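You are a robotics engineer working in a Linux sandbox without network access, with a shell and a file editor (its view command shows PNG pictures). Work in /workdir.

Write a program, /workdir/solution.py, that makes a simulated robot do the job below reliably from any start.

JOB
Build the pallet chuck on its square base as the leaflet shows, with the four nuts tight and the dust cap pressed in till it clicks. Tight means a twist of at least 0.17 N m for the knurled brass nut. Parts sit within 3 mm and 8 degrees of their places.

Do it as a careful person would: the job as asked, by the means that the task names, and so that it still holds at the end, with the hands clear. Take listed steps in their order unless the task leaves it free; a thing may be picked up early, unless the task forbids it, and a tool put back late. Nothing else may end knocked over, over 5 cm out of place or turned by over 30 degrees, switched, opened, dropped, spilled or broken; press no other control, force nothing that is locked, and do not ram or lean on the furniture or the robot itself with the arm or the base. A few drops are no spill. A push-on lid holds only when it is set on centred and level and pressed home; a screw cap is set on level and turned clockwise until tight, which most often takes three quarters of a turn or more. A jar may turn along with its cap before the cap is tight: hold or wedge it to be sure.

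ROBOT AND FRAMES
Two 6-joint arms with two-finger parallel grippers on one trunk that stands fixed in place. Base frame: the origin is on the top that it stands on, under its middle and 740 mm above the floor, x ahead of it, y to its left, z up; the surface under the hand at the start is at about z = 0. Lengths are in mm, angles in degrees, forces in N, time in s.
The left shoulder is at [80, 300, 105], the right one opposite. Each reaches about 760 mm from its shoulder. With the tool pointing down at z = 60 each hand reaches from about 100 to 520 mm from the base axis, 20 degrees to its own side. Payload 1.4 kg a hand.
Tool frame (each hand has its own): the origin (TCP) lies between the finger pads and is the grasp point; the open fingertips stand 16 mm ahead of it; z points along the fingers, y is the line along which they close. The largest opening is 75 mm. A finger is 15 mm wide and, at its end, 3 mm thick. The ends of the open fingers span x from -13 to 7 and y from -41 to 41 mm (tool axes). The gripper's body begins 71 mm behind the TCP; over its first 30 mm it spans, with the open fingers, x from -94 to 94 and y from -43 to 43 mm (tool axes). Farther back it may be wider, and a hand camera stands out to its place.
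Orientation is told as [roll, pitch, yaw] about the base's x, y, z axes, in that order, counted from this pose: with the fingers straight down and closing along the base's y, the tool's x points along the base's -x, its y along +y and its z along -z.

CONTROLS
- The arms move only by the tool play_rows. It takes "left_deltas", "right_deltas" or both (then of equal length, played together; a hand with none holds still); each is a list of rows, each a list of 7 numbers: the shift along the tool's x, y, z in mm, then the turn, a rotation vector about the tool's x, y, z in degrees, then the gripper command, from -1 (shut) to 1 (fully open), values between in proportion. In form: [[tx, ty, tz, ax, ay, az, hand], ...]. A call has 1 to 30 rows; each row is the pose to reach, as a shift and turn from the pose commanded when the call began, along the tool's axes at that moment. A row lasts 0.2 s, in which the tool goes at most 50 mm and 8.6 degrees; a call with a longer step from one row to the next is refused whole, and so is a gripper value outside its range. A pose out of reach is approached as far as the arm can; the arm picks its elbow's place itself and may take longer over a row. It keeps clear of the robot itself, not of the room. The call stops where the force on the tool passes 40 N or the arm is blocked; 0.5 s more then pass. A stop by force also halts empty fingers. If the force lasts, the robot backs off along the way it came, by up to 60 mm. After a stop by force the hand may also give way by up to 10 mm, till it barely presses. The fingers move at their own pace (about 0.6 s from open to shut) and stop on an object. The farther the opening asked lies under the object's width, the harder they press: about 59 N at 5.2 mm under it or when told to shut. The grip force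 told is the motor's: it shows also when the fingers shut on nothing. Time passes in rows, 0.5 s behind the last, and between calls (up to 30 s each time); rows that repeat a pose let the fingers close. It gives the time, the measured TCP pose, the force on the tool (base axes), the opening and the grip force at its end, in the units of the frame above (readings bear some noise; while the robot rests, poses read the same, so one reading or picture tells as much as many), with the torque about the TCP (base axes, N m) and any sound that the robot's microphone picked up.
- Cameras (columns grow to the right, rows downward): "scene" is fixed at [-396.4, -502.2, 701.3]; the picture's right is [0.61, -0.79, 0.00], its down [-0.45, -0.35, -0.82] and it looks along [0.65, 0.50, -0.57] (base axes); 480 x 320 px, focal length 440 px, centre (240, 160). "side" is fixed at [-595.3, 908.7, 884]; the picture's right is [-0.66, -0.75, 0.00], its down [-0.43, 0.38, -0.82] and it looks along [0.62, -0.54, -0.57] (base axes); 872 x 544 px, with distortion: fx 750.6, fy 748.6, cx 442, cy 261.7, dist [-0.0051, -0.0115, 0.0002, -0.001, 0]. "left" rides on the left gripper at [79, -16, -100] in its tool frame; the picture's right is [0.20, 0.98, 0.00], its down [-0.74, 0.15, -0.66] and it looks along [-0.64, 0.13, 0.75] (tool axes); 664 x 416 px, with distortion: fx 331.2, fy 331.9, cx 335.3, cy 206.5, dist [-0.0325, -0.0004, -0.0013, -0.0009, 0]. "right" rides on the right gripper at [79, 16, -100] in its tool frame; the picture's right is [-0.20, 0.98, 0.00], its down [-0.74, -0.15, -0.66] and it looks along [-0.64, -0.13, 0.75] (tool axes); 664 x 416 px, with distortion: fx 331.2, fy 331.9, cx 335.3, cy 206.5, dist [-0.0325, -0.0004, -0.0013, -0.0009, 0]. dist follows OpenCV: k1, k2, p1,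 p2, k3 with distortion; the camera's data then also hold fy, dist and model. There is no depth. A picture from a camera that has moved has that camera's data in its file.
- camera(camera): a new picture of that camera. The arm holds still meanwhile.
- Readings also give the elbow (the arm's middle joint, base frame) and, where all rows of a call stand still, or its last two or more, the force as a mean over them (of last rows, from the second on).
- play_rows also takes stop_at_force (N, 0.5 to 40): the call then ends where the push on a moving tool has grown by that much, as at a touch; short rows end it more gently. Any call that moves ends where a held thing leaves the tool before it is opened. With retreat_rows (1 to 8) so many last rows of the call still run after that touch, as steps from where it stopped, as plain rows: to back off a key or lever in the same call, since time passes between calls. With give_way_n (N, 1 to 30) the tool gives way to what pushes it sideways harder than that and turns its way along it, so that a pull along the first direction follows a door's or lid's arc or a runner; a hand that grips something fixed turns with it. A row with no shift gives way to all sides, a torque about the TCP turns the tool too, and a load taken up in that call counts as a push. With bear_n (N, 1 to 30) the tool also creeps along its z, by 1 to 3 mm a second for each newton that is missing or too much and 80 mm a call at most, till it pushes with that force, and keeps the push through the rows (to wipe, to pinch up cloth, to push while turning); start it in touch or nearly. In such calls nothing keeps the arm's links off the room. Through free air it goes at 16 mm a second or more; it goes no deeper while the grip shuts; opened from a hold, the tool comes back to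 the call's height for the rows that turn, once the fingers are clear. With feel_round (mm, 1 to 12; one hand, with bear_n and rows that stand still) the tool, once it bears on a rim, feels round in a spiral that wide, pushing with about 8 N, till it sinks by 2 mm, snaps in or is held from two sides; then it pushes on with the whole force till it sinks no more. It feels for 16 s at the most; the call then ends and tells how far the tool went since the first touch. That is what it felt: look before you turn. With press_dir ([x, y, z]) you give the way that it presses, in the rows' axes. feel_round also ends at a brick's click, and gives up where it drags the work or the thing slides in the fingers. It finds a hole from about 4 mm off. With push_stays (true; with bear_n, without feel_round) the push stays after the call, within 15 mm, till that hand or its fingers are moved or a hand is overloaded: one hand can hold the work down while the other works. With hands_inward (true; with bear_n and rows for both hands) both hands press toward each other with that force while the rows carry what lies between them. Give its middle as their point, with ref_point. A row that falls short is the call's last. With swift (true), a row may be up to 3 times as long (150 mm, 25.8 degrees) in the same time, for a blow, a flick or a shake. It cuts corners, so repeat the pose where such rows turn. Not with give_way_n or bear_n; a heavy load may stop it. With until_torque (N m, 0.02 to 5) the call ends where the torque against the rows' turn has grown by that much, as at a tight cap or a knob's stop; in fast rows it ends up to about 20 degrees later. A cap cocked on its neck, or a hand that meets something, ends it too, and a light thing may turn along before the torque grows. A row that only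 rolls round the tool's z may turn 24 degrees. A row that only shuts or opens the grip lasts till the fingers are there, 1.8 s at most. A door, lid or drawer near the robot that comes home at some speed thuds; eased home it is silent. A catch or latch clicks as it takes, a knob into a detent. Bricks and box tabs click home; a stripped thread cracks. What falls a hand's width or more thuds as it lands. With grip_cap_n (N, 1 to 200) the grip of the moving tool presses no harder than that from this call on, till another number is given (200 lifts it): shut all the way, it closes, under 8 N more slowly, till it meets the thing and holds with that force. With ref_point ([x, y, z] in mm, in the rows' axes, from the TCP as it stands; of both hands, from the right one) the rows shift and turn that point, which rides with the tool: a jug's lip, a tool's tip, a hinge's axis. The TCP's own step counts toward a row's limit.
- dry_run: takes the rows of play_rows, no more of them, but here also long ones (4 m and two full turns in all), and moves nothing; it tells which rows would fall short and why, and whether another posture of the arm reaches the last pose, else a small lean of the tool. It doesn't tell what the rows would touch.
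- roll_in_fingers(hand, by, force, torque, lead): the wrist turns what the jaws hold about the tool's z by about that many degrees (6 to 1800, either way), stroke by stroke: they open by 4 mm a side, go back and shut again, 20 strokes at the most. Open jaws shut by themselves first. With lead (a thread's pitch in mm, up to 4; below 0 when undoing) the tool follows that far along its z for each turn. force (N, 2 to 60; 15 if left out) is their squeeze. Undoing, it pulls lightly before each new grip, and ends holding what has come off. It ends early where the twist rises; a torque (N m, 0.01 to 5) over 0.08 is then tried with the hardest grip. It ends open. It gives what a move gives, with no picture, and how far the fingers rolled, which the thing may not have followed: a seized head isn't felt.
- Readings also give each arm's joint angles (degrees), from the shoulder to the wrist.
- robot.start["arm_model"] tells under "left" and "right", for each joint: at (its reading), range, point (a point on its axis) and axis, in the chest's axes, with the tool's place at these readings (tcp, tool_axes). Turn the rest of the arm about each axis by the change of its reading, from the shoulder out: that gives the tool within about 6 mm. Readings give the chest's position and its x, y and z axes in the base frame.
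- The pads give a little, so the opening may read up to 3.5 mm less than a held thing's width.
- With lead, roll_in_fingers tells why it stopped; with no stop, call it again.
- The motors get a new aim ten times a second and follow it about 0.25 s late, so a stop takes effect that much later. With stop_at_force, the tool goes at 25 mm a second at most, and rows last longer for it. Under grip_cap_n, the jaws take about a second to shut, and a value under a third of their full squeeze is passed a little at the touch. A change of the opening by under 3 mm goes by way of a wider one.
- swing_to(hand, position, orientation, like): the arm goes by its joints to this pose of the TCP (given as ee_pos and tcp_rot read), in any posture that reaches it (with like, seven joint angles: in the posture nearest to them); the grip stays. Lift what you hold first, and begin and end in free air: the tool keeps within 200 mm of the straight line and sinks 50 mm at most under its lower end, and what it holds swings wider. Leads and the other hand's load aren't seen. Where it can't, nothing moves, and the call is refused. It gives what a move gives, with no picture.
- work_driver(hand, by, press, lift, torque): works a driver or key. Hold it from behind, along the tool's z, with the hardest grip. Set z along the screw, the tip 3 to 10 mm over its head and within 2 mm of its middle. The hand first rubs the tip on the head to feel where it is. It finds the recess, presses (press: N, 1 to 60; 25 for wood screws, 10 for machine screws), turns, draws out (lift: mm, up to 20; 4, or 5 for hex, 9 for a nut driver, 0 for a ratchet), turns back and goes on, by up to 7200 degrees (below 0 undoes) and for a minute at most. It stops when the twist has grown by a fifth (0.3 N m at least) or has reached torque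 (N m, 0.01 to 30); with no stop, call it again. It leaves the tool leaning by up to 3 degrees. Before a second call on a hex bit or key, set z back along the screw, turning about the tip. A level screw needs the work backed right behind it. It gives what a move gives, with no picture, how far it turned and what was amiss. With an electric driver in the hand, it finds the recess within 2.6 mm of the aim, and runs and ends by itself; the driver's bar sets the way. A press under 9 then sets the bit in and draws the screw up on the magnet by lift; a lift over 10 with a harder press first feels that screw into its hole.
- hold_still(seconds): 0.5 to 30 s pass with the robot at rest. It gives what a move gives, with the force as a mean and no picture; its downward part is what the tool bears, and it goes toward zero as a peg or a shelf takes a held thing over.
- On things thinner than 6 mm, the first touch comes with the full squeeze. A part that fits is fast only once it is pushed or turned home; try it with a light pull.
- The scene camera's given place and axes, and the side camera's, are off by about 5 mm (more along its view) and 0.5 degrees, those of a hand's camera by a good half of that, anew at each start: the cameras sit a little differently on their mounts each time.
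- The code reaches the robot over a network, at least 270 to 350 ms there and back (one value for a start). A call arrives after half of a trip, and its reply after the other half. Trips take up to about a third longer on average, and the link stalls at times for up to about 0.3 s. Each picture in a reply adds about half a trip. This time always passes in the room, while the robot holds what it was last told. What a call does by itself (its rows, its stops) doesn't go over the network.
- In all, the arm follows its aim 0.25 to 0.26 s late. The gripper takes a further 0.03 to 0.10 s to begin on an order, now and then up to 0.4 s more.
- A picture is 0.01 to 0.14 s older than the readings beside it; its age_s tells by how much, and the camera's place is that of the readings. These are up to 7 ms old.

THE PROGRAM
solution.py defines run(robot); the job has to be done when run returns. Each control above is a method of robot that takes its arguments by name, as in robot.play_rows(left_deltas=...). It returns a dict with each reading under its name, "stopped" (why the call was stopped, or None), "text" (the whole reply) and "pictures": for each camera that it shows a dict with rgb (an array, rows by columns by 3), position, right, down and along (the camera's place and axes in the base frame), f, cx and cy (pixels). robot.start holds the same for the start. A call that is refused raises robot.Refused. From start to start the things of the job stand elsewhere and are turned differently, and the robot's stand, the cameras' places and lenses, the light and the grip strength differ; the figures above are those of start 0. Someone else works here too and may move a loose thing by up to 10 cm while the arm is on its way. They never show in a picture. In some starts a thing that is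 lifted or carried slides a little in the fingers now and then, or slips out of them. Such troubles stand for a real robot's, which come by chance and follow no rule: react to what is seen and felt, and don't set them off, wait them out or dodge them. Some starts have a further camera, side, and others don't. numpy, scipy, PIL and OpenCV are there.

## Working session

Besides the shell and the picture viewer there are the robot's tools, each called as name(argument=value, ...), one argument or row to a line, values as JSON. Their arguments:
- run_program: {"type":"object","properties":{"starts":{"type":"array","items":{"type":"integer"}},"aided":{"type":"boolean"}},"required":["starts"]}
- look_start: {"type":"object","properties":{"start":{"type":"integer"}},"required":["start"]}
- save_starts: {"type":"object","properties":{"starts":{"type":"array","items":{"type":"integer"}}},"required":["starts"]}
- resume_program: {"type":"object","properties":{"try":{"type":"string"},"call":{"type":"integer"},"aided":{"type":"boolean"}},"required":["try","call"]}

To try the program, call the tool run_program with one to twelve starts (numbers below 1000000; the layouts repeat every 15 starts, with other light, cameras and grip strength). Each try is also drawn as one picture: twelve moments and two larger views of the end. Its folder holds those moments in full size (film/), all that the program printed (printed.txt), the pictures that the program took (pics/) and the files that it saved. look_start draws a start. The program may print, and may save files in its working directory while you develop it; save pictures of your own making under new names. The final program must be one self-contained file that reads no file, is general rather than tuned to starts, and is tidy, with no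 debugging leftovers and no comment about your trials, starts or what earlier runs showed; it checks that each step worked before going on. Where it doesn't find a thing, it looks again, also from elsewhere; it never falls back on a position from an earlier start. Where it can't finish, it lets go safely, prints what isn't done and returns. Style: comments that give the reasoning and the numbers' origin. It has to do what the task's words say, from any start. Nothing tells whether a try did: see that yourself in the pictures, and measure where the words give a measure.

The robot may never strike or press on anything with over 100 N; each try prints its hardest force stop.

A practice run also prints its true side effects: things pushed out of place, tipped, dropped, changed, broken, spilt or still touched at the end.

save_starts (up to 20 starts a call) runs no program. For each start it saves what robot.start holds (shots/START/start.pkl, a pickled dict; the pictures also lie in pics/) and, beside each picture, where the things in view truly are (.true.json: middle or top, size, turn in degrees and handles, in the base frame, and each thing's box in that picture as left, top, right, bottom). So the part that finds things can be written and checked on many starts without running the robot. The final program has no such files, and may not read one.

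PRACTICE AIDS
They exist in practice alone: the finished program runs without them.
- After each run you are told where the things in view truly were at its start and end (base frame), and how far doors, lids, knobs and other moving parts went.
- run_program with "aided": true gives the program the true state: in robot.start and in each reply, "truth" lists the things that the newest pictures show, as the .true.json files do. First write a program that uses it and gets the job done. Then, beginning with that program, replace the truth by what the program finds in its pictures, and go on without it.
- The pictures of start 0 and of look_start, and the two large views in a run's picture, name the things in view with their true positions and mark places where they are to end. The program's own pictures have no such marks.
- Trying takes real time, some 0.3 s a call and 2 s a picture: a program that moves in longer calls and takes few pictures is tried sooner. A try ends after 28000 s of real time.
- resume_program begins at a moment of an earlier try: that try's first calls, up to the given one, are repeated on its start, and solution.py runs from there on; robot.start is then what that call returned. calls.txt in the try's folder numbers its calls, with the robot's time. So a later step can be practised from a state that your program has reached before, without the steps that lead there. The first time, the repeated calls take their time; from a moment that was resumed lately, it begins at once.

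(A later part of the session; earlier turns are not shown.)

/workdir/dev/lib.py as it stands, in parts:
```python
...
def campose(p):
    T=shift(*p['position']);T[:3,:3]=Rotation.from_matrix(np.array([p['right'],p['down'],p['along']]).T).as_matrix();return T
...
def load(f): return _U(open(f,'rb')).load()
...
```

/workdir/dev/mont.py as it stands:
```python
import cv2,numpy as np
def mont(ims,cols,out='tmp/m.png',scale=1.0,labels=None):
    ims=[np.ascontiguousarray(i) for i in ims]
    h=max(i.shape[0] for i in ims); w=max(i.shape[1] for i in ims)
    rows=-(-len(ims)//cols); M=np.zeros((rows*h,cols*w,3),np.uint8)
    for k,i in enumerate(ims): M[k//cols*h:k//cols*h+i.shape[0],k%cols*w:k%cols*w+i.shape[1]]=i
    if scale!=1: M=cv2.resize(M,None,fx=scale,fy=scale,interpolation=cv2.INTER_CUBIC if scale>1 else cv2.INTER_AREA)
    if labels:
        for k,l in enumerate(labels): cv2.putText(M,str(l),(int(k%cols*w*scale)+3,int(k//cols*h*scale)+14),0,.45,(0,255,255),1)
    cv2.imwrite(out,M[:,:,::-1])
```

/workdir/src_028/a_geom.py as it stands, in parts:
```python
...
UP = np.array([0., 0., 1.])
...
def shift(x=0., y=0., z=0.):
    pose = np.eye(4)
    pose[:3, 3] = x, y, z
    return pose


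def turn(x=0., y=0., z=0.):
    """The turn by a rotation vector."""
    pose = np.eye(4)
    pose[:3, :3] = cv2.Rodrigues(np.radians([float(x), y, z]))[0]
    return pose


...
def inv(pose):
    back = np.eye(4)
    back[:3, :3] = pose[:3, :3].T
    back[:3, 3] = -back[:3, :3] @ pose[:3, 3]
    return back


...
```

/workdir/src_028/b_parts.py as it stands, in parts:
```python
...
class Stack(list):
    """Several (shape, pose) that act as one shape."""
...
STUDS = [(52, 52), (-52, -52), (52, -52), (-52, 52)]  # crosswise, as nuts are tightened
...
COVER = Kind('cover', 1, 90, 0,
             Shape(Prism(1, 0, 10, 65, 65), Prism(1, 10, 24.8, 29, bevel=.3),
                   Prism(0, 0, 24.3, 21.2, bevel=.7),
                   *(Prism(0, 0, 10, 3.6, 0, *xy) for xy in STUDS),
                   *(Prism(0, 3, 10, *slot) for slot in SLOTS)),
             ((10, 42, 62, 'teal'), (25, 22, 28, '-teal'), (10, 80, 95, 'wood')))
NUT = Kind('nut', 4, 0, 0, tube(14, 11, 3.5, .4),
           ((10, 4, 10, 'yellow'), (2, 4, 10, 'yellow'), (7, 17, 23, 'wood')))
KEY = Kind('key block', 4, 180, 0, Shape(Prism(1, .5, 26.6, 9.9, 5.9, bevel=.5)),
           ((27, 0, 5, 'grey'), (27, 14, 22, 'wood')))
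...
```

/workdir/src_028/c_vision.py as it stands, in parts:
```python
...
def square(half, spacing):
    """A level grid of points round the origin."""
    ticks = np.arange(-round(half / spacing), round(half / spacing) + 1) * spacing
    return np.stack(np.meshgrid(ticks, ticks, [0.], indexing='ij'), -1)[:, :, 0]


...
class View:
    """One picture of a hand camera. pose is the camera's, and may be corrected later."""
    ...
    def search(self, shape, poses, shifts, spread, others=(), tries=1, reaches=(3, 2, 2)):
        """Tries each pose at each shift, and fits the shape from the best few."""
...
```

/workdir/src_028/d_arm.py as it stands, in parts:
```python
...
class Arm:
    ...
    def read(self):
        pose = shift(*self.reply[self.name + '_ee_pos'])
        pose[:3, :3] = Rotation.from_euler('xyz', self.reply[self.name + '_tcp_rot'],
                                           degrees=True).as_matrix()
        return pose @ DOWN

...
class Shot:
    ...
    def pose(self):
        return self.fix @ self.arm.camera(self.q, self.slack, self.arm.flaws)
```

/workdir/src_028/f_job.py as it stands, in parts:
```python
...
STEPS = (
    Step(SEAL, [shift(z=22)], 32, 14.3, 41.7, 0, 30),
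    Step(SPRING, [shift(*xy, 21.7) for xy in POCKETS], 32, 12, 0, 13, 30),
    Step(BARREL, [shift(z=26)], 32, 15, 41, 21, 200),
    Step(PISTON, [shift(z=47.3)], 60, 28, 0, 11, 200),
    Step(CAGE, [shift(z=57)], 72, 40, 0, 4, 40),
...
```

run_program(
  starts=[127,128,129,130,131,132,133,134,135,136],
)

```text
start 127: the program ran to its end; ended at 1847 s after 1076 calls; force stops 0; side effects: none; picture: runs/028_start127/film.png
truly, at the start (base frame, mm): square chuck base middle [412.0, -245.0, 41.0], turned 13.0 degrees; yellow die spring middle [397.0, 69.0, 13.0], turned 136.0 degrees; yellow die spring middle [457.0, 83.0, 13.0], turned 120.0 degrees; yellow die spring middle [516.0, -22.0, 13.0], turned -162.0 degrees; yellow die spring middle [414.0, -120.0, 13.0], turned 115.0 degrees; yellow die spring middle [290.0, -263.0, 13.0], turned -145.0 degrees; yellow die spring middle [270.0, 83.0, 13.0], turned 7.0 degrees; red seal middle [170.0, 79.0, 14.0], turned -93.0 degrees; chuck barrel middle [416.0, -39.0, 17.0], turned -84.0 degrees; steel piston middle [161.0, -198.0, 13.0], turned -165.0 degrees; brass ball cage middle [41.0, -105.0, 9.0], turned 111.0 degrees; teal chuck cover middle [416.0, -421.0, 13.0], turned -91.0 degrees; steel key block middle [294.0, -623.0, 14.0], turned -14.0 degrees; steel key block middle [226.0, -454.0, 14.0], turned -88.0 degrees; steel key block middle [275.0, -415.0, 14.0], turned 138.0 degrees; steel key block middle [293.0, -479.0, 14.0], turned -69.0 degrees
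truly, at the end (base frame, mm): square chuck base middle [412.0, -245.0, 41.0], turned 13.0 degrees; yellow die spring middle [417.0, -217.0, 35.0], turned -151.0 degrees; yellow die spring middle [432.0, -233.0, 35.0], turned 43.0 degrees; yellow die spring middle [425.0, -254.0, 35.0], turned 167.0 degrees; yellow die spring middle [395.0, -222.0, 35.0], turned 98.0 degrees; yellow die spring middle [388.0, -243.0, 35.0], turned -130.0 degrees; yellow die spring middle [404.0, -260.0, 35.0], turned -72.0 degrees; red seal middle [410.0, -239.0, 24.0], turned -67.0 degrees; chuck barrel middle [410.0, -238.0, 43.0], turned -144.0 degrees; steel piston middle [410.0, -238.0, 59.0], turned -162.0 degrees; brass ball cage middle [410.0, -239.0, 66.0], turned -15.0 degrees; teal chuck cover middle [410.0, -239.0, 72.0], turned -77.0 degrees; steel key block middle [400.0, -195.0, 77.0], turned 103.0 degrees; steel key block middle [454.0, -229.0, 77.0], turned 13.0 degrees; steel key block middle [366.0, -249.0, 77.0], turned -167.0 degrees; steel key block middle [420.0, -283.0, 77.0], turned -77.0 degrees
Trying again: the seal does not show in its place.
Trying again: the key block does not show in its place.
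The chuck is built.

start 128: the program ran to its end; ended at 2132 s after 1244 calls; force stops 0; side effects: none; picture: runs/028_start128/film.png
truly, at the start (base frame, mm): square chuck base middle [380.0, 65.0, 41.0], turned 89.0 degrees; yellow die spring middle [259.0, 21.0, 13.0], turned -49.0 degrees; yellow die spring middle [99.0, 155.0, 13.0], turned 38.0 degrees; yellow die spring middle [184.0, 285.0, 13.0], turned 112.0 degrees; yellow die spring middle [495.0, 58.0, 13.0], turned -76.0 degrees; yellow die spring middle [211.0, 13.0, 13.0], turned -148.0 degrees; yellow die spring middle [181.0, 198.0, 13.0], turned 142.0 degrees; red seal middle [265.0, 407.0, 14.0], turned -105.0 degrees; chuck barrel middle [408.0, 224.0, 17.0], turned -162.0 degrees; steel piston middle [422.0, 352.0, 13.0], turned 12.0 degrees; brass ball cage middle [370.0, 436.0, 9.0], turned 108.0 degrees; teal chuck cover middle [437.0, -91.0, 13.0], turned -92.0 degrees; steel key block middle [347.0, -371.0, 14.0], turned 145.0 degrees; steel key block middle [244.0, -231.0, 14.0], turned 91.0 degrees; steel key block middle [524.0, -228.0, 14.0], turned 178.0 degrees; steel key block middle [115.0, -178.0, 14.0], turned 7.0 degrees
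truly, at the end (base frame, mm): square chuck base middle [380.0, 65.0, 41.0], turned 89.0 degrees; yellow die spring middle [373.0, 43.0, 34.0], turned -19.0 degrees; yellow die spring middle [354.0, 55.0, 35.0], turned 23.0 degrees; yellow die spring middle [354.0, 76.0, 35.0], turned 50.0 degrees; yellow die spring middle [392.0, 54.0, 34.0], turned -48.0 degrees; yellow die spring middle [393.0, 76.0, 35.0], turned -119.0 degrees; yellow die spring middle [374.0, 86.0, 35.0], turned 110.0 degrees; red seal middle [374.0, 65.0, 24.0], turned -174.0 degrees; chuck barrel middle [374.0, 65.0, 43.0], turned 128.0 degrees; steel piston middle [374.0, 64.0, 59.0], turned -29.0 degrees; brass ball cage middle [373.0, 64.0, 66.0], turned 47.0 degrees; teal chuck cover middle [374.0, 64.0, 72.0], turned -91.0 degrees; steel key block middle [373.0, 20.0, 77.0], turned -91.0 degrees; steel key block middle [329.0, 65.0, 77.0], turned -2.0 degrees; steel key block middle [375.0, 110.0, 77.0], turned -92.0 degrees; steel key block middle [419.0, 63.0, 77.0], turned 179.0 degrees
Trying again: [376. 105.  96.] is out of the right arm's reach.
Trying again: something stands where the key block was to go.
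Trying again: something stands where the key block was to go.
Trying again: something stands where the key block was to go.
Trying again: something stands where the key block was to go.
Trying again: something stands where the key block was to go.
Trying again: the right arm stopped: stopped in row 7 (right hand): the held thing left the tool; the commanded pose is now the measured one.
Trying again: [375. 104. 111.] is out of the right arm's reach.
Trying again: the right arm stopped: stopped in row 4 (right hand): the held thing left the tool; the commanded pose is now the measured one.
The chuck is built.

start 129: the program ran to its end; ended at 2465 s after 1559 calls; force stops 0; side effects: none; picture: runs/028_start129/film.png
truly, at the start (base frame, mm): square chuck base middle [335.0, -156.0, 41.0], turned -89.0 degrees; yellow die spring middle [193.0, -39.0, 13.0], turned 33.0 degrees; yellow die spring middle [187.0, 65.0, 13.0], turned -178.0 degrees; yellow die spring middle [210.0, -230.0, 13.0], turned -169.0 degrees; yellow die spring middle [137.0, -94.0, 13.0], turned 169.0 degrees; yellow die spring middle [173.0, 0.0, 13.0], turned 39.0 degrees; yellow die spring middle [205.0, 263.0, 13.0], turned 40.0 degrees; red seal middle [288.0, 163.0, 14.0], turned -72.0 degrees; chuck barrel middle [399.0, 6.0, 17.0], turned -135.0 degrees; steel piston middle [458.0, 177.0, 13.0], turned 4.0 degrees; brass ball cage middle [66.0, 101.0, 9.0], turned -4.0 degrees; teal chuck cover middle [427.0, -317.0, 13.0], turned -92.0 degrees; steel key block middle [91.0, -571.0, 14.0], turned 149.0 degrees; steel key block middle [289.0, -435.0, 14.0], turned 49.0 degrees; steel key block middle [295.0, -288.0, 14.0], turned -20.0 degrees; steel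 key block middle [171.0, -464.0, 14.0], turned -49.0 degrees
truly, at the end (base frame, mm): square chuck base middle [336.0, -156.0, 41.0], turned -90.0 degrees; yellow die spring middle [342.0, -178.0, 35.0], turned 18.0 degrees; yellow die spring middle [361.0, -167.0, 35.0], turned 134.0 degrees; yellow die spring middle [323.0, -167.0, 35.0], turned -152.0 degrees; yellow die spring middle [323.0, -145.0, 35.0], turned 110.0 degrees; yellow die spring middle [342.0, -134.0, 35.0], turned -4.0 degrees; yellow die spring middle [361.0, -145.0, 35.0], turned -49.0 degrees; red seal middle [341.0, -155.0, 24.0], turned -12.0 degrees; chuck barrel middle [343.0, -156.0, 43.0], turned -151.0 degrees; steel piston middle [342.0, -156.0, 59.0], turned -34.0 degrees; brass ball cage middle [342.0, -156.0, 66.0], turned 8.0 degrees; teal chuck cover middle [342.0, -155.0, 73.0], turned -90.0 degrees; steel key block middle [342.0, -201.0, 77.0], turned -90.0 degrees; steel key block middle [387.0, -156.0, 77.0], turned 0.0 degrees; steel key block middle [297.0, -156.0, 78.0], turned 0.0 degrees; steel key block middle [342.0, -110.0, 78.0], turned 90.0 degrees
Trying again: the key block does not show in its place.
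Trying again: the key block does not show in its place.
Trying again: the dust cap does not click.
Trying again: the dust cap does not click.
Trying again: the dust cap does not click.
Trying again: the dust cap does not click.
The chuck is built.

start 130: the program ran to its end; ended at 1523 s after 917 calls; force stops 0; side effects: none; picture: runs/028_start130/film.png
truly, at the start (base frame, mm): square chuck base middle [372.0, 151.0, 41.0], turned -94.0 degrees; yellow die spring middle [529.0, 417.0, 13.0], turned -1.0 degrees; yellow die spring middle [173.0, 356.0, 13.0], turned 146.0 degrees; yellow die spring middle [302.0, -28.0, 13.0], turned -92.0 degrees; yellow die spring middle [488.0, 163.0, 13.0], turned -144.0 degrees; yellow die spring middle [342.0, 266.0, 13.0], turned 16.0 degrees; yellow die spring middle [481.0, 239.0, 13.0], turned 161.0 degrees; red seal middle [297.0, 509.0, 14.0], turned -122.0 degrees; chuck barrel middle [179.0, 148.0, 17.0], turned 36.0 degrees; steel piston middle [443.0, 317.0, 13.0], turned 4.0 degrees; brass ball cage middle [521.0, 480.0, 9.0], turned -64.0 degrees; teal chuck cover middle [421.0, -19.0, 13.0], turned -178.0 degrees; steel key block middle [215.0, -107.0, 14.0], turned 31.0 degrees; steel key block middle [478.0, -184.0, 14.0], turned 163.0 degrees; steel key block middle [241.0, -199.0, 14.0], turned -91.0 degrees; steel key block middle [196.0, -256.0, 14.0], turned -57.0 degrees
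truly, at the end (base frame, mm): square chuck base middle [377.0, 158.0, 41.0], turned -86.0 degrees; yellow die spring middle [403.0, 149.0, 35.0], turned -11.0 degrees; yellow die spring middle [364.0, 168.0, 35.0], turned 67.0 degrees; yellow die spring middle [385.0, 137.0, 35.0], turned -71.0 degrees; yellow die spring middle [382.0, 180.0, 35.0], turned -96.0 degrees; yellow die spring middle [365.0, 146.0, 34.0], turned 7.0 degrees; yellow die spring middle [402.0, 171.0, 35.0], turned 75.0 degrees; red seal middle [384.0, 159.0, 24.0], turned 173.0 degrees; chuck barrel middle [384.0, 158.0, 43.0], turned 87.0 degrees; steel piston middle [383.0, 158.0, 59.0], turned -10.0 degrees; brass ball cage middle [384.0, 158.0, 66.0], turned -110.0 degrees; teal chuck cover middle [385.0, 159.0, 72.0], turned -86.0 degrees; steel key block middle [388.0, 114.0, 77.0], turned 94.0 degrees; steel key block middle [381.0, 204.0, 77.0], turned -86.0 degrees; steel key block middle [340.0, 155.0, 77.0], turned 4.0 degrees; steel key block middle [429.0, 162.0, 77.0], turned 4.0 degrees
Trying again: something holds the left arm back.
The chuck is built.

start 131: the program ran to its end; ended at 1738 s after 934 calls; force stops 0; side effects: none; picture: runs/028_start131/film.png
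truly, at the start (base frame, mm): square chuck base middle [372.0, -168.0, 41.0], turned 179.0 degrees; yellow die spring middle [472.0, -62.0, 13.0], turned 14.0 degrees; yellow die spring middle [407.0, -37.0, 13.0], turned 175.0 degrees; yellow die spring middle [132.0, -54.0, 13.0], turned 104.0 degrees; yellow die spring middle [256.0, -135.0, 13.0], turned -116.0 degrees; yellow die spring middle [56.0, 64.0, 13.0], turned 107.0 degrees; red seal middle [266.0, 215.0, 14.0], turned -104.0 degrees; chuck barrel middle [176.0, -180.0, 17.0], turned -6.0 degrees; steel piston middle [424.0, 26.0, 13.0], turned -166.0 degrees; brass ball cage middle [514.0, 175.0, 9.0], turned 122.0 degrees; teal chuck cover middle [441.0, -334.0, 13.0], turned -88.0 degrees; steel key block middle [473.0, -604.0, 14.0], turned -76.0 degrees; steel key block middle [146.0, -275.0, 14.0], turned -99.0 degrees; steel key block middle [159.0, -377.0, 14.0], turned 177.0 degrees; steel key block middle [518.0, -506.0, 14.0], turned -98.0 degrees; knurled brass nut middle [336.0, -346.0, 7.0], turned 62.0 degrees
truly, at the end (base frame, mm): square chuck base middle [373.0, -168.0, 41.0], turned 179.0 degrees; yellow die spring middle [383.0, -194.0, 35.0], turned -63.0 degrees; yellow die spring middle [361.0, -156.0, 35.0], turned 158.0 degrees; yellow die spring middle [350.0, -175.0, 35.0], turned 60.0 degrees; yellow die spring middle [361.0, -194.0, 35.0], turned -144.0 degrees; yellow die spring middle [394.0, -175.0, 34.0], turned 105.0 degrees; red seal middle [372.0, -175.0, 24.0], turned -84.0 degrees; chuck barrel middle [372.0, -175.0, 43.0], turned 14.0 degrees; steel piston middle [373.0, -175.0, 59.0], turned 105.0 degrees; brass ball cage middle [373.0, -175.0, 66.0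], turned 81.0 degrees; teal chuck cover middle [373.0, -175.0, 72.0], turned -91.0 degrees; steel key block middle [328.0, -174.0, 77.0], turned -1.0 degrees; steel key block middle [374.0, -130.0, 77.0], turned 89.0 degrees; steel key block middle [372.0, -221.0, 77.0], turned -91.0 degrees; steel key block middle [418.0, -176.0, 77.0], turned 179.0 degrees; knurled brass nut middle [321.0, -122.0, 77.0], turned 92.0 degrees
Trying again: the hand does not get to the key block.
Trying again: the key block does not show in its place.
The chuck is built.

start 132: the program ran to its end; ended at 1384 s after 716 calls; force stops 0; side effects: none; picture: runs/028_start132/film.png
truly, at the start (base frame, mm): square chuck base middle [204.0, 113.0, 41.0], turned -88.0 degrees; yellow die spring middle [390.0, 454.0, 13.0], turned 144.0 degrees; yellow die spring middle [102.0, 49.0, 13.0], turned 76.0 degrees; yellow die spring middle [311.0, 53.0, 13.0], turned -82.0 degrees; yellow die spring middle [73.0, -62.0, 13.0], turned -57.0 degrees; yellow die spring middle [122.0, 372.0, 13.0], turned 57.0 degrees; yellow die spring middle [264.0, 584.0, 13.0], turned -166.0 degrees; red seal middle [217.0, 454.0, 14.0], turned -83.0 degrees; chuck barrel middle [348.0, 259.0, 17.0], turned -109.0 degrees; steel piston middle [343.0, 390.0, 13.0], turned -91.0 degrees; brass ball cage middle [332.0, 140.0, 9.0], turned 44.0 degrees; teal chuck cover middle [319.0, -84.0, 13.0], turned -91.0 degrees; steel key block middle [239.0, -352.0, 14.0], turned 147.0 degrees; steel key block middle [218.0, -25.0, 14.0], turned -31.0 degrees; steel key block middle [208.0, -273.0, 14.0], turned 62.0 degrees; steel key block middle [398.0, -310.0, 14.0], turned -153.0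 degrees
truly, at the end (base frame, mm): square chuck base middle [204.0, 113.0, 41.0], turned -88.0 degrees; yellow die spring middle [192.0, 101.0, 35.0], turned 60.0 degrees; yellow die spring middle [192.0, 123.0, 35.0], turned 94.0 degrees; yellow die spring middle [210.0, 135.0, 35.0], turned -82.0 degrees; yellow die spring middle [212.0, 90.0, 35.0], turned -54.0 degrees; red seal middle [211.0, 113.0, 24.0], turned -172.0 degrees; chuck barrel middle [211.0, 113.0, 43.0], turned -142.0 degrees; steel piston middle [211.0, 113.0, 59.0], turned -147.0 degrees; brass ball cage middle [210.0, 113.0, 66.0], turned 31.0 degrees; teal chuck cover middle [210.0, 113.0, 73.0], turned -88.0 degrees; steel key block middle [239.0, -352.0, 14.0], turned 147.0 degrees; steel key block middle [218.0, -25.0, 14.0], turned -31.0 degrees; steel key block middle [208.0, -273.0, 14.0], turned 62.0 degrees; steel key block middle [398.0, -310.0, 14.0], turned -153.0 degrees; knurled brass nut middle [85.0, 223.0, 7.0], turned 80.0 degrees; knurled brass nut middle [157.0, 163.0, 83.0], turned 42.0 degrees
Trying again: the left arm stopped: stopped in row 7 (left hand): the held thing left the tool; the commanded pose is now the measured one.
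Trying again: the nut does not show in its place.
Giving up: a nut is nowhere to be seen.
Not done: nut not fitted, key block not fitted, dust cap not fitted.

start 133: the program ran to its end; ended at 1763 s after 910 calls; force stops 0; side effects: none; picture: runs/028_start133/film.png
truly, at the start (base frame, mm): square chuck base middle [327.0, 11.0, 41.0], turned -85.0 degrees; yellow die spring middle [217.0, -49.0, 13.0], turned -166.0 degrees; yellow die spring middle [282.0, -173.0, 13.0], turned -56.0 degrees; yellow die spring middle [173.0, 60.0, 13.0], turned 109.0 degrees; yellow die spring middle [510.0, 387.0, 13.0], turned 2.0 degrees; yellow die spring middle [175.0, 139.0, 13.0], turned 91.0 degrees; yellow die spring middle [495.0, 104.0, 13.0], turned 66.0 degrees; red seal middle [234.0, 309.0, 14.0], turned -87.0 degrees; chuck barrel middle [401.0, 162.0, 17.0], turned 175.0 degrees; steel piston middle [253.0, 440.0, 13.0], turned 171.0 degrees; brass ball cage middle [510.0, 269.0, 9.0], turned -163.0 degrees; teal chuck cover middle [403.0, -165.0, 13.0], turned -54.0 degrees; steel key block middle [610.0, -361.0, 14.0], turned -25.0 degrees; steel key block middle [473.0, -30.0, 14.0], turned -22.0 degrees; steel key block middle [435.0, -428.0, 14.0], turned -79.0 degrees; steel key block middle [568.0, -242.0, 14.0], turned -134.0 degrees
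truly, at the end (base frame, mm): square chuck base middle [327.0, 11.0, 41.0], turned -86.0 degrees; yellow die spring middle [354.0, 3.0, 35.0], turned 140.0 degrees; yellow die spring middle [336.0, -10.0, 35.0], turned -35.0 degrees; yellow die spring middle [332.0, 34.0, 35.0], turned 127.0 degrees; yellow die spring middle [314.0, 21.0, 35.0], turned 97.0 degrees; yellow die spring middle [316.0, -1.0, 35.0], turned 54.0 degrees; red seal middle [334.0, 12.0, 24.0], turned 167.0 degrees; chuck barrel middle [334.0, 12.0, 43.0], turned 161.0 degrees; steel piston middle [334.0, 12.0, 59.0], turned 41.0 degrees; brass ball cage middle [334.0, 12.0, 66.0], turned -174.0 degrees; teal chuck cover middle [333.0, 11.0, 72.0], turned 4.0 degrees; steel key block middle [337.0, -34.0, 77.0], turned 95.0 degrees; steel key block middle [330.0, 56.0, 77.0], turned -85.0 degrees; steel key block middle [288.0, 8.0, 77.0], turned 4.0 degrees; steel key block middle [378.0, 15.0, 77.0], turned -175.0 degrees; knurled brass nut middle [390.0, -36.0, 77.0], turned 102.0 degrees
The chuck is built.

start 134: the program ran to its end; ended at 1911 s after 1139 calls; force stops 0; side effects: none; picture: runs/028_start134/film.png
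truly, at the start (base frame, mm): square chuck base middle [341.0, -56.0, 41.0], turned -88.0 degrees; yellow die spring middle [169.0, 126.0, 13.0], turned -2.0 degrees; yellow die spring middle [484.0, -59.0, 13.0], turned -76.0 degrees; yellow die spring middle [150.0, 47.0, 13.0], turned -27.0 degrees; yellow die spring middle [182.0, -118.0, 13.0], turned -151.0 degrees; yellow die spring middle [157.0, -67.0, 13.0], turned 23.0 degrees; yellow die spring middle [211.0, -19.0, 13.0], turned 55.0 degrees; red seal middle [216.0, 297.0, 14.0], turned -94.0 degrees; chuck barrel middle [410.0, 103.0, 17.0], turned -61.0 degrees; steel piston middle [431.0, 297.0, 13.0], turned -84.0 degrees; brass ball cage middle [448.0, 399.0, 9.0], turned 108.0 degrees; teal chuck cover middle [387.0, -230.0, 13.0], turned -102.0 degrees; steel key block middle [559.0, -460.0, 14.0], turned 80.0 degrees; steel key block middle [133.0, -345.0, 14.0], turned 83.0 degrees; steel key block middle [234.0, -364.0, 14.0], turned -59.0 degrees; steel key block middle [378.0, -486.0, 14.0], turned 69.0 degrees
truly, at the end (base frame, mm): square chuck base middle [341.0, -56.0, 41.0], turned -88.0 degrees; yellow die spring middle [347.0, -33.0, 35.0], turned 15.0 degrees; yellow die spring middle [366.0, -44.0, 34.0], turned 0.0 degrees; yellow die spring middle [367.0, -66.0, 35.0], turned -56.0 degrees; yellow die spring middle [329.0, -67.0, 35.0], turned -165.0 degrees; yellow die spring middle [348.0, -77.0, 35.0], turned 11.0 degrees; yellow die spring middle [328.0, -45.0, 35.0], turned 14.0 degrees; red seal middle [348.0, -55.0, 24.0], turned 177.0 degrees; chuck barrel middle [348.0, -55.0, 43.0], turned -72.0 degrees; steel piston middle [348.0, -55.0, 59.0], turned -127.0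 degrees; brass ball cage middle [349.0, -55.0, 66.0], turned 50.0 degrees; teal chuck cover middle [348.0, -56.0, 72.0], turned -88.0 degrees; steel key block middle [347.0, -10.0, 77.0], turned 91.0 degrees; steel key block middle [349.0, -101.0, 77.0], turned -89.0 degrees; knurled brass nut middle [297.0, -109.0, 77.0], turned 91.0 degrees; knurled brass nut middle [294.0, -5.0, 77.0], turned -14.0 degrees
Trying again: the nut is not where it was.
The chuck is built.

start 135: the program ran to its end; ended at 1635 s after 921 calls; force stops 0; side effects: none; picture: runs/028_start135/film.png
truly, at the start (base frame, mm): square chuck base middle [332.0, 98.0, 41.0], turned -91.0 degrees; yellow die spring middle [188.0, 47.0, 13.0], turned -55.0 degrees; yellow die spring middle [77.0, 147.0, 13.0], turned -102.0 degrees; yellow die spring middle [117.0, 111.0, 13.0], turned -55.0 degrees; yellow die spring middle [359.0, 386.0, 13.0], turned -73.0 degrees; yellow die spring middle [470.0, 451.0, 13.0], turned -109.0 degrees; yellow die spring middle [455.0, 87.0, 13.0], turned -1.0 degrees; red seal middle [181.0, 436.0, 14.0], turned -92.0 degrees; chuck barrel middle [433.0, 233.0, 17.0], turned -95.0 degrees; steel piston middle [468.0, 378.0, 13.0], turned -98.0 degrees; brass ball cage middle [402.0, 556.0, 9.0], turned -68.0 degrees; teal chuck cover middle [422.0, -79.0, 13.0], turned -96.0 degrees; steel key block middle [144.0, 4.0, 14.0], turned 21.0 degrees; steel key block middle [229.0, -130.0, 14.0], turned -128.0 degrees; steel key block middle [181.0, -208.0, 14.0], turned 63.0 degrees; steel key block middle [305.0, -119.0, 14.0], turned 90.0 degrees
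truly, at the end (base frame, mm): square chuck base middle [332.0, 98.0, 41.0], turned -91.0 degrees; yellow die spring middle [319.0, 87.0, 35.0], turned -56.0 degrees; yellow die spring middle [319.0, 109.0, 35.0], turned -72.0 degrees; yellow die spring middle [339.0, 120.0, 35.0], turned -27.0 degrees; yellow die spring middle [358.0, 108.0, 35.0], turned -121.0 degrees; yellow die spring middle [338.0, 76.0, 34.0], turned -172.0 degrees; yellow die spring middle [357.0, 86.0, 34.0], turned 88.0 degrees; red seal middle [339.0, 98.0, 24.0], turned 161.0 degrees; chuck barrel middle [339.0, 97.0, 43.0], turned -163.0 degrees; steel piston middle [339.0, 97.0, 59.0], turned -147.0 degrees; teal chuck cover middle [339.0, 97.0, 72.0], turned -91.0 degrees; steel key block middle [338.0, 52.0, 77.0], turned -91.0 degrees; steel key block middle [294.0, 98.0, 77.0], turned -2.0 degrees; steel key block middle [340.0, 142.0, 77.0], turned 89.0 degrees; steel key block middle [384.0, 96.0, 77.0], turned 179.0 degrees; knurled brass nut middle [389.0, 44.0, 77.0], turned -80.0 degrees
Trying again: the seal does not show in its place.
Trying again: the fingers missed the seal.
Trying again: the nut is not where it was.
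Trying again: the dust cap does not click.
The chuck is built.

start 136: the program ran to its end; ended at 1876 s after 1010 calls; force stops 0; side effects: none; picture: runs/028_start136/film.png
truly, at the start (base frame, mm): square chuck base middle [343.0, 50.0, 41.0], turned -90.0 degrees; yellow die spring middle [397.0, 155.0, 13.0], turned 163.0 degrees; yellow die spring middle [333.0, -79.0, 13.0], turned 66.0 degrees; yellow die spring middle [191.0, 302.0, 13.0], turned 164.0 degrees; yellow die spring middle [205.0, 61.0, 13.0], turned -20.0 degrees; yellow die spring middle [191.0, 101.0, 13.0], turned 168.0 degrees; yellow die spring middle [354.0, 425.0, 13.0], turned -21.0 degrees; red seal middle [248.0, 397.0, 14.0], turned -92.0 degrees; chuck barrel middle [395.0, 254.0, 17.0], turned 3.0 degrees; steel piston middle [558.0, 360.0, 13.0], turned -177.0 degrees; brass ball cage middle [444.0, 418.0, 9.0], turned -27.0 degrees; teal chuck cover middle [427.0, -117.0, 13.0], turned -91.0 degrees; steel key block middle [241.0, -229.0, 14.0], turned 172.0 degrees; steel key block middle [167.0, -292.0, 14.0], turned 133.0 degrees; steel key block middle [154.0, -164.0, 14.0], turned -79.0 degrees; steel key block middle [171.0, 1.0, 14.0], turned 32.0 degrees
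truly, at the end (base frame, mm): square chuck base middle [343.0, 50.0, 41.0], turned -90.0 degrees; yellow die spring middle [350.0, 28.0, 35.0], turned 163.0 degrees; yellow die spring middle [369.0, 39.0, 34.0], turned 36.0 degrees; yellow die spring middle [331.0, 61.0, 35.0], turned 90.0 degrees; yellow die spring middle [331.0, 39.0, 35.0], turned -22.0 degrees; yellow die spring middle [350.0, 72.0, 35.0], turned -176.0 degrees; yellow die spring middle [369.0, 61.0, 35.0], turned -82.0 degrees; red seal middle [350.0, 50.0, 24.0], turned -165.0 degrees; chuck barrel middle [350.0, 50.0, 43.0], turned -64.0 degrees; steel piston middle [350.0, 50.0, 59.0], turned 136.0 degrees; brass ball cage middle [350.0, 50.0, 66.0], turned -51.0 degrees; teal chuck cover middle [350.0, 50.0, 72.0], turned -90.0 degrees; steel key block middle [351.0, 5.0, 77.0], turned -90.0 degrees; steel key block middle [396.0, 50.0, 77.0], turned 0.0 degrees; steel key block middle [305.0, 50.0, 77.0], turned 180.0 degrees; steel key block middle [351.0, 95.0, 77.0], turned 90.0 degrees
Trying again: the key block does not go in.
The chuck is built.
```

```bash
cd /workdir && export OMP_NUM_THREADS=1 OPENBLAS_NUM_THREADS=1; cat tmp/ends.py; cat tmp/p.py; python tmp/ends.py 028; for s in 127 128 129 130 131 133 134 135 136; do echo -n "$s: "; ls runs/028_start$s | tr '\n' ' '; echo; done | head -2
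```

```text
exec(open('dev/lib.py').read())
ims=[]
for d in sorted(glob.glob(f'runs/{sys.argv[1]}_*')):
    f=sorted(glob.glob(d+'/film/*'))[-1];im=cv2.imread(f)[...,::-1]
    b=cv2.GaussianBlur(np.float32(im),(0,0),1);o=(b[...,0]>1.6*b[...,1])&(b[...,1]>1.3*b[...,2])&(b[...,0]>120)
    y,x=np.unravel_index(cv2.GaussianBlur(np.float32(o),(0,0),6).argmax(),o.shape);x=np.clip(x,60,580);y=np.clip(y+15,60,340)
    c=cv2.resize(im[y-60:y+60,x-60:x+60],None,fx=3,fy=3,interpolation=cv2.INTER_CUBIC).copy();cv2.putText(c,d.split('start')[1],(5,20),0,.7,(0,255,0),2);ims.append(c)
mont(ims,4)
"""python tmp/p.py cols scale RUN:call[-call] ..."""
exec(open('dev/lib.py').read())
ims=[]
for a in sys.argv[3:]:
    run,r=a.split(':');num=lambda f:int(re.findall(r'(\d+)[_.]',os.path.basename(f))[0])
    calls=[int(l.split()[0]) for l in open(f'runs/{run}/calls.txt') if l.split()[-1]=='camera']
    fs=sorted([f for f in glob.glob(f'runs/{run}/pics/*.png') if num(f)>0],key=num)
    sel=list(zip(fs,calls))[-int(r[4:] or 1):] if r.startswith('last') else [(f,c) for f,c in zip(fs,calls) if int(r.split('-')[0])<=c<=int(r.split('-')[-1])]
    for f,c in sel:
        im=cv2.imread(f)[::-1,::-1,::-1];s=float(sys.argv[2]);im=cv2.resize(im,None,fx=s,fy=s,interpolation=cv2.INTER_AREA);cv2.putText(im,f'{run.split("start")[1]}:{c}',(5,20),0,.6,(0,255,0),2);ims.append(im)
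mont(ims,int(sys.argv[1]))
127: calls.txt film film.png pics printed.txt solution.py 
128: calls.txt film film.png pics printed.txt solution.py 
```

View /workdir/tmp/m.png

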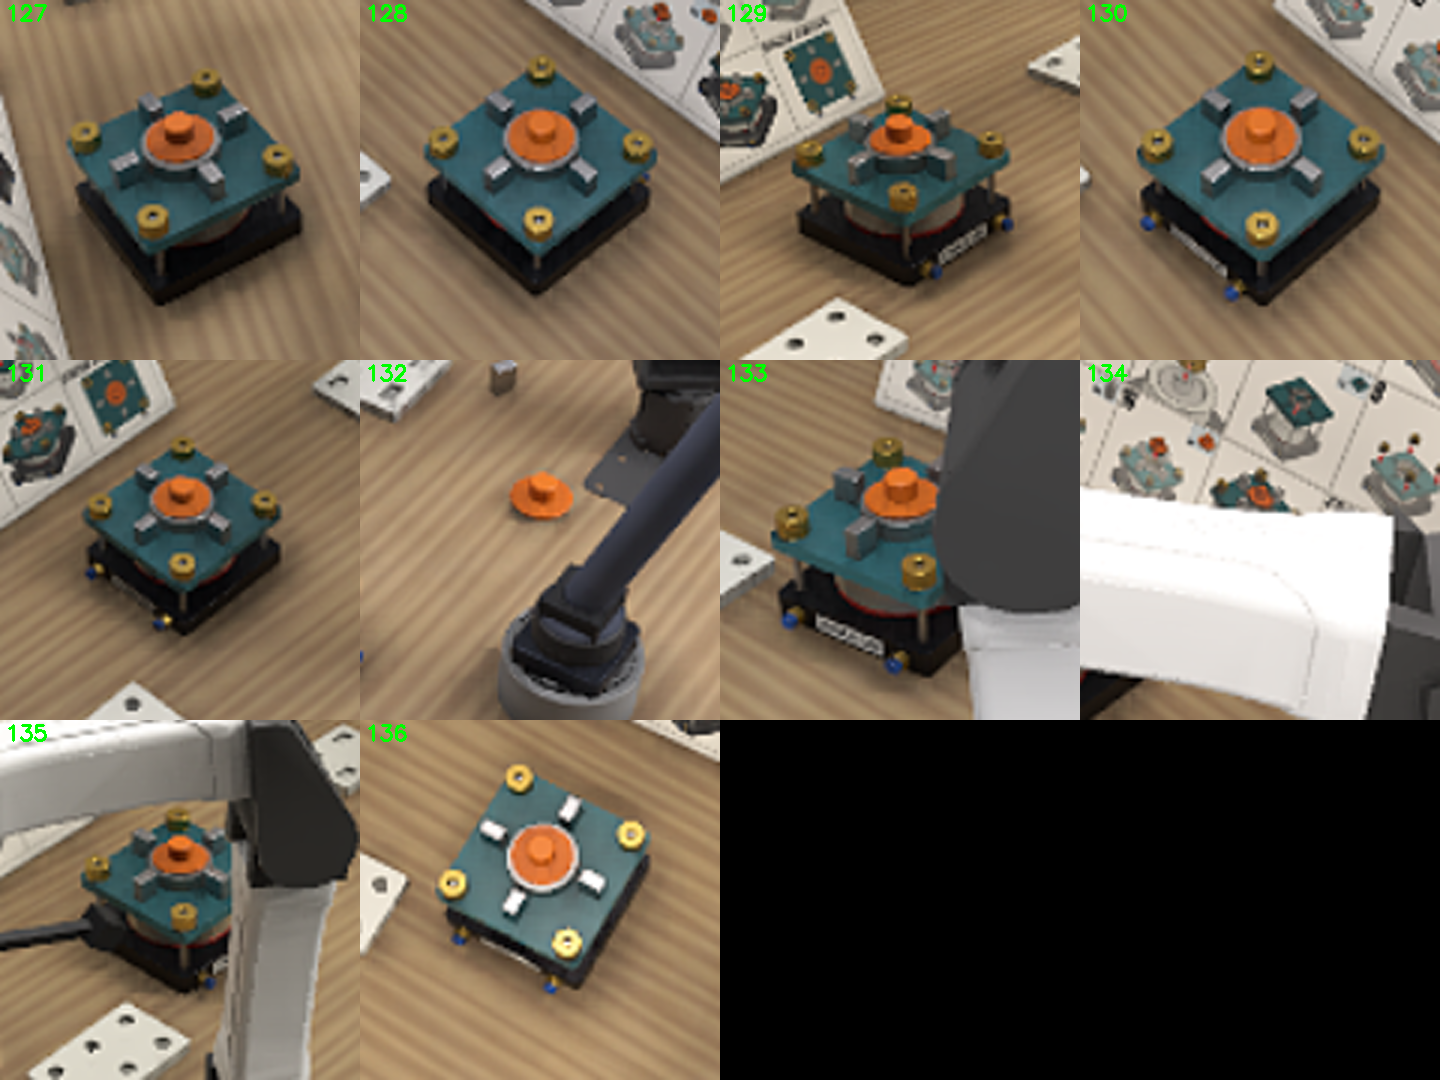

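```bash
cd /workdir && export OMP_NUM_THREADS=1 OPENBLAS_NUM_THREADS=1; python tmp/p.py 3 0.8 028_start129:last2 028_start133:last 028_start134:last2 028_start135:last; cp tmp/m.png tmp/m1.png; tail -25 runs/028_start129/calls.txt | tr '\n' ';'; cat runs/028_start132/printed.txt | cut -c1-200; ls runs/028_start134/film runs/028_start132/film | tr '\n' ' '
```

```text
1535 2425.1 s play_rows;1536 2429.1 s play_rows;1537 2429.5 s camera;1538 2431.5 s play_rows;1539 2432.8 s play_rows;1540 2434.1 s play_rows;1541 2435.4 s play_rows;1542 2436.7 s play_rows;1543 2438.0 s play_rows;1544 2439.3 s play_rows;1545 2440.6 s play_rows;1546 2442.0 s play_rows;1547 2443.4 s play_rows;1548 2444.7 s play_rows;1549 2446.0 s play_rows;1550 2447.2 s play_rows;1551 2448.5 s play_rows;1552 2449.8 s play_rows;1553 2451.1 s play_rows;1554 2452.3 s play_rows;1555 2454.1 s play_rows;1556 2455.7 s play_rows;1557 2457.4 s play_rows;1558 2458.8 s play_rows;1559 2464.9 s play_rows;Trying again: the left arm stopped: stopped in row 7 (left hand): the held thing left the tool; the commanded pose is now the measured one.
Trying again: the nut does not show in its place.
Giving up: a nut is nowhere to be seen.
Not done: nut not fitted, key block not fitted, dust cap not fitted.
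runs/028_start132/film: 00_0s.png 01_35s.png 02_75s.png 03_169s.png 04_239s.png 05_328s.png 06_457s.png 07_625s.png 08_832s.png 09_1031s.png 10_1210s.png 11_1384s.png  runs/028_start134/film: 00_0s.png 01_46s.png 02_101s.png 03_184s.png 04_284s.png 05_448s.png 06_684s.png 07_898s.png 08_1107s.png 09_1293s.png 10_1590s.png 11_1911s.png 
```

View /workdir/tmp/m1.png

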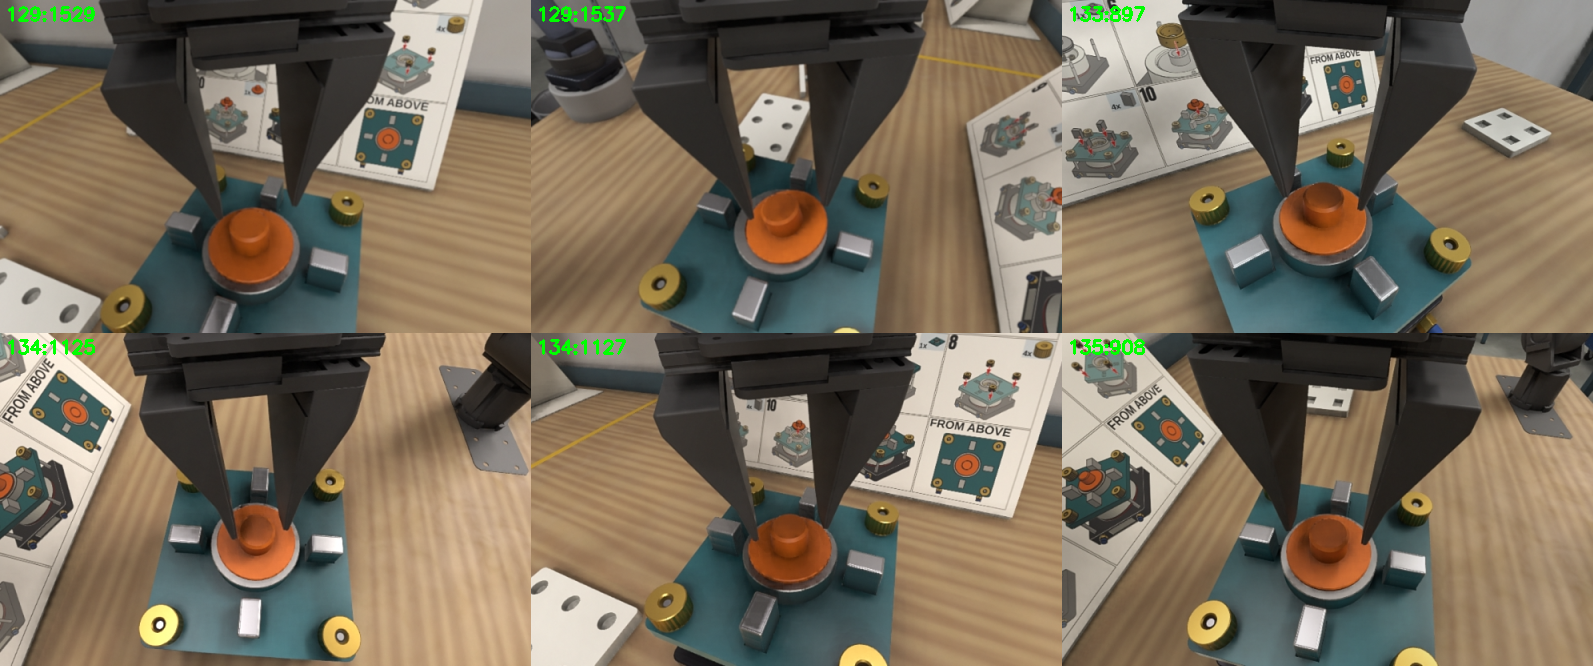

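View /workdir/runs/028_start132/film.png

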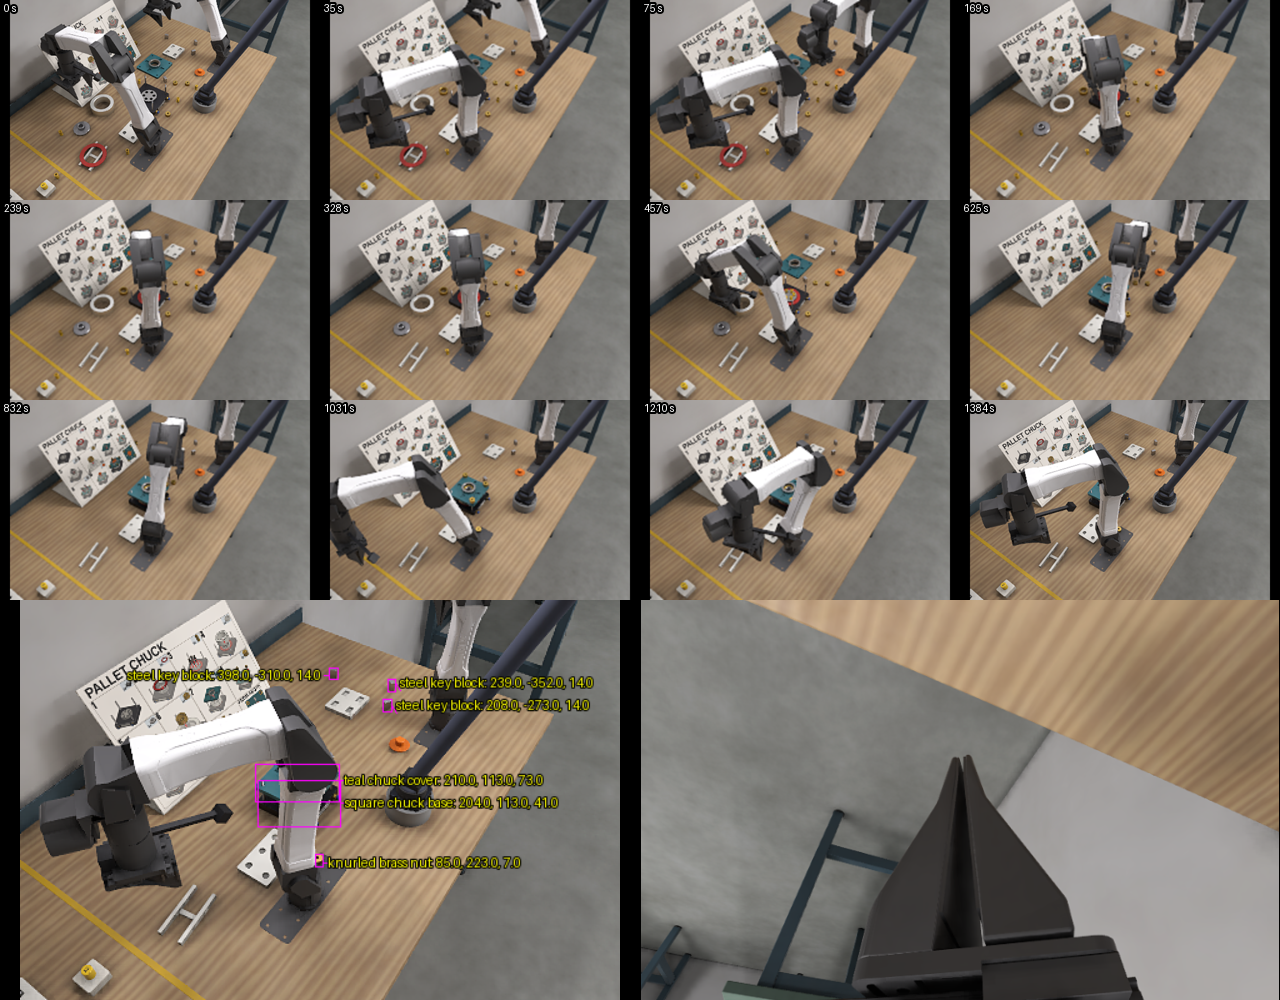

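```bash
cd /workdir && export OMP_NUM_THREADS=1 OPENBLAS_NUM_THREADS=1; cat > tmp/e28.py <<'E'
exec(open('dev/lib.py').read())
ims=[cv2.imread(f'runs/028_start{s}/film.png')[600:] for s in (129,134,135)]
cv2.imwrite('tmp/m1.png',np.vstack(ims))
# heights of the nuts over the cover, and of the cap, in the last hand pictures
num=lambda f:int(re.findall(r'(\d+)[_.]',os.path.basename(f))[0])
C={127:(410,-239,-77),128:(374,64,-91),129:(342,-155,-90),130:(385,159,-86),131:(373,-175,-91),133:(333,11,4),134:(348,-56,-88),135:(339,97,-91),136:(350,50,-90)}
for s,(x,y,yaw) in C.items():
    fs=sorted([f for f in glob.glob(f'runs/028_start{s}/pics/*.json') if num(f)>0 and 'true' not in f],key=num)
    H=[[] for _ in STUDS];K=[0]*4
    for f in fs[-3:]+fs[-7:-6]:
        p=json.load(open(f));p['rgb']=cv2.imread(f[:-4]+'png')[...,::-1].copy();v=View(p,campose(p))
        parts=[(COVER.shape,shift(z=60.2))]+[(NUT.shape,shift(*xy,70.55)) for xy in STUDS]+[(KEY.shape,q) for q in STEPS[7].seats]
        st=Stack(parts)
        fit=v.search(st,[shift(x,y,z)@turn(z=yaw+d) for z in(-24,-12,0,12,24) for d in(-5,0,5)],square(36,2),(20,20,20,5,5,8),tries=3,reaches=(8,8,6,4,3,2))
        if fit.score<.3: continue
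        for i,xy in enumerate(STUDS):
            g=v.search(NUT.shape,[fit.pose@shift(*xy,70.55)],np.outer(np.arange(-1.6,8,.4),UP),(.1,.1,3,.3,.3,.01))
            if g.score>.5 and g.shown>.7: H[i].append((inv(fit.pose)@g.pose)[2,3]-70.55)
        for i,q in enumerate(STEPS[7].seats): K[i]=max(K[i],v.fit(KEY.shape,fit.pose@q,(.4,.4,1,2,2,2)).score)
    print(s,'nut over seat',[round(float(np.median(h)),1) if h else None for h in H],'keys',np.round(K,2),flush=True)
E
timeout 200 python tmp/e28.py
```

```text
127 nut over seat [None, -0.0, -0.3, -0.1] keys [0.61 0.58 0.6  0.65]
128 nut over seat [-0.7, -0.5, -0.8, -0.3] keys [0.57 0.29 0.68 0.67]
129 nut over seat [-0.1, -0.7, -0.0, -0.6] keys [0.71 0.67 0.59 0.68]
130 nut over seat [None, None, -0.3, -0.5] keys [0.59 0.31 0.65 0.63]
131 nut over seat [-0.5, -0.0, None, None] keys [0.68 0.3  0.51 0.46]
133 nut over seat [-0.2, -0.2, 0.0, 0.4] keys [0.28 0.63 0.63 0.64]
134 nut over seat [-0.6, 0.3, -0.0, -1.3] keys [0.64 0.53 0.72 0.65]
135 nut over seat [-0.3, 0.1, -0.1, -0.5] keys [0.73 0.58 0.67 0.7 ]
136 nut over seat [-0.5, -0.2, -0.3, -0.7] keys [0.55 0.37 0.61 0.59]
```

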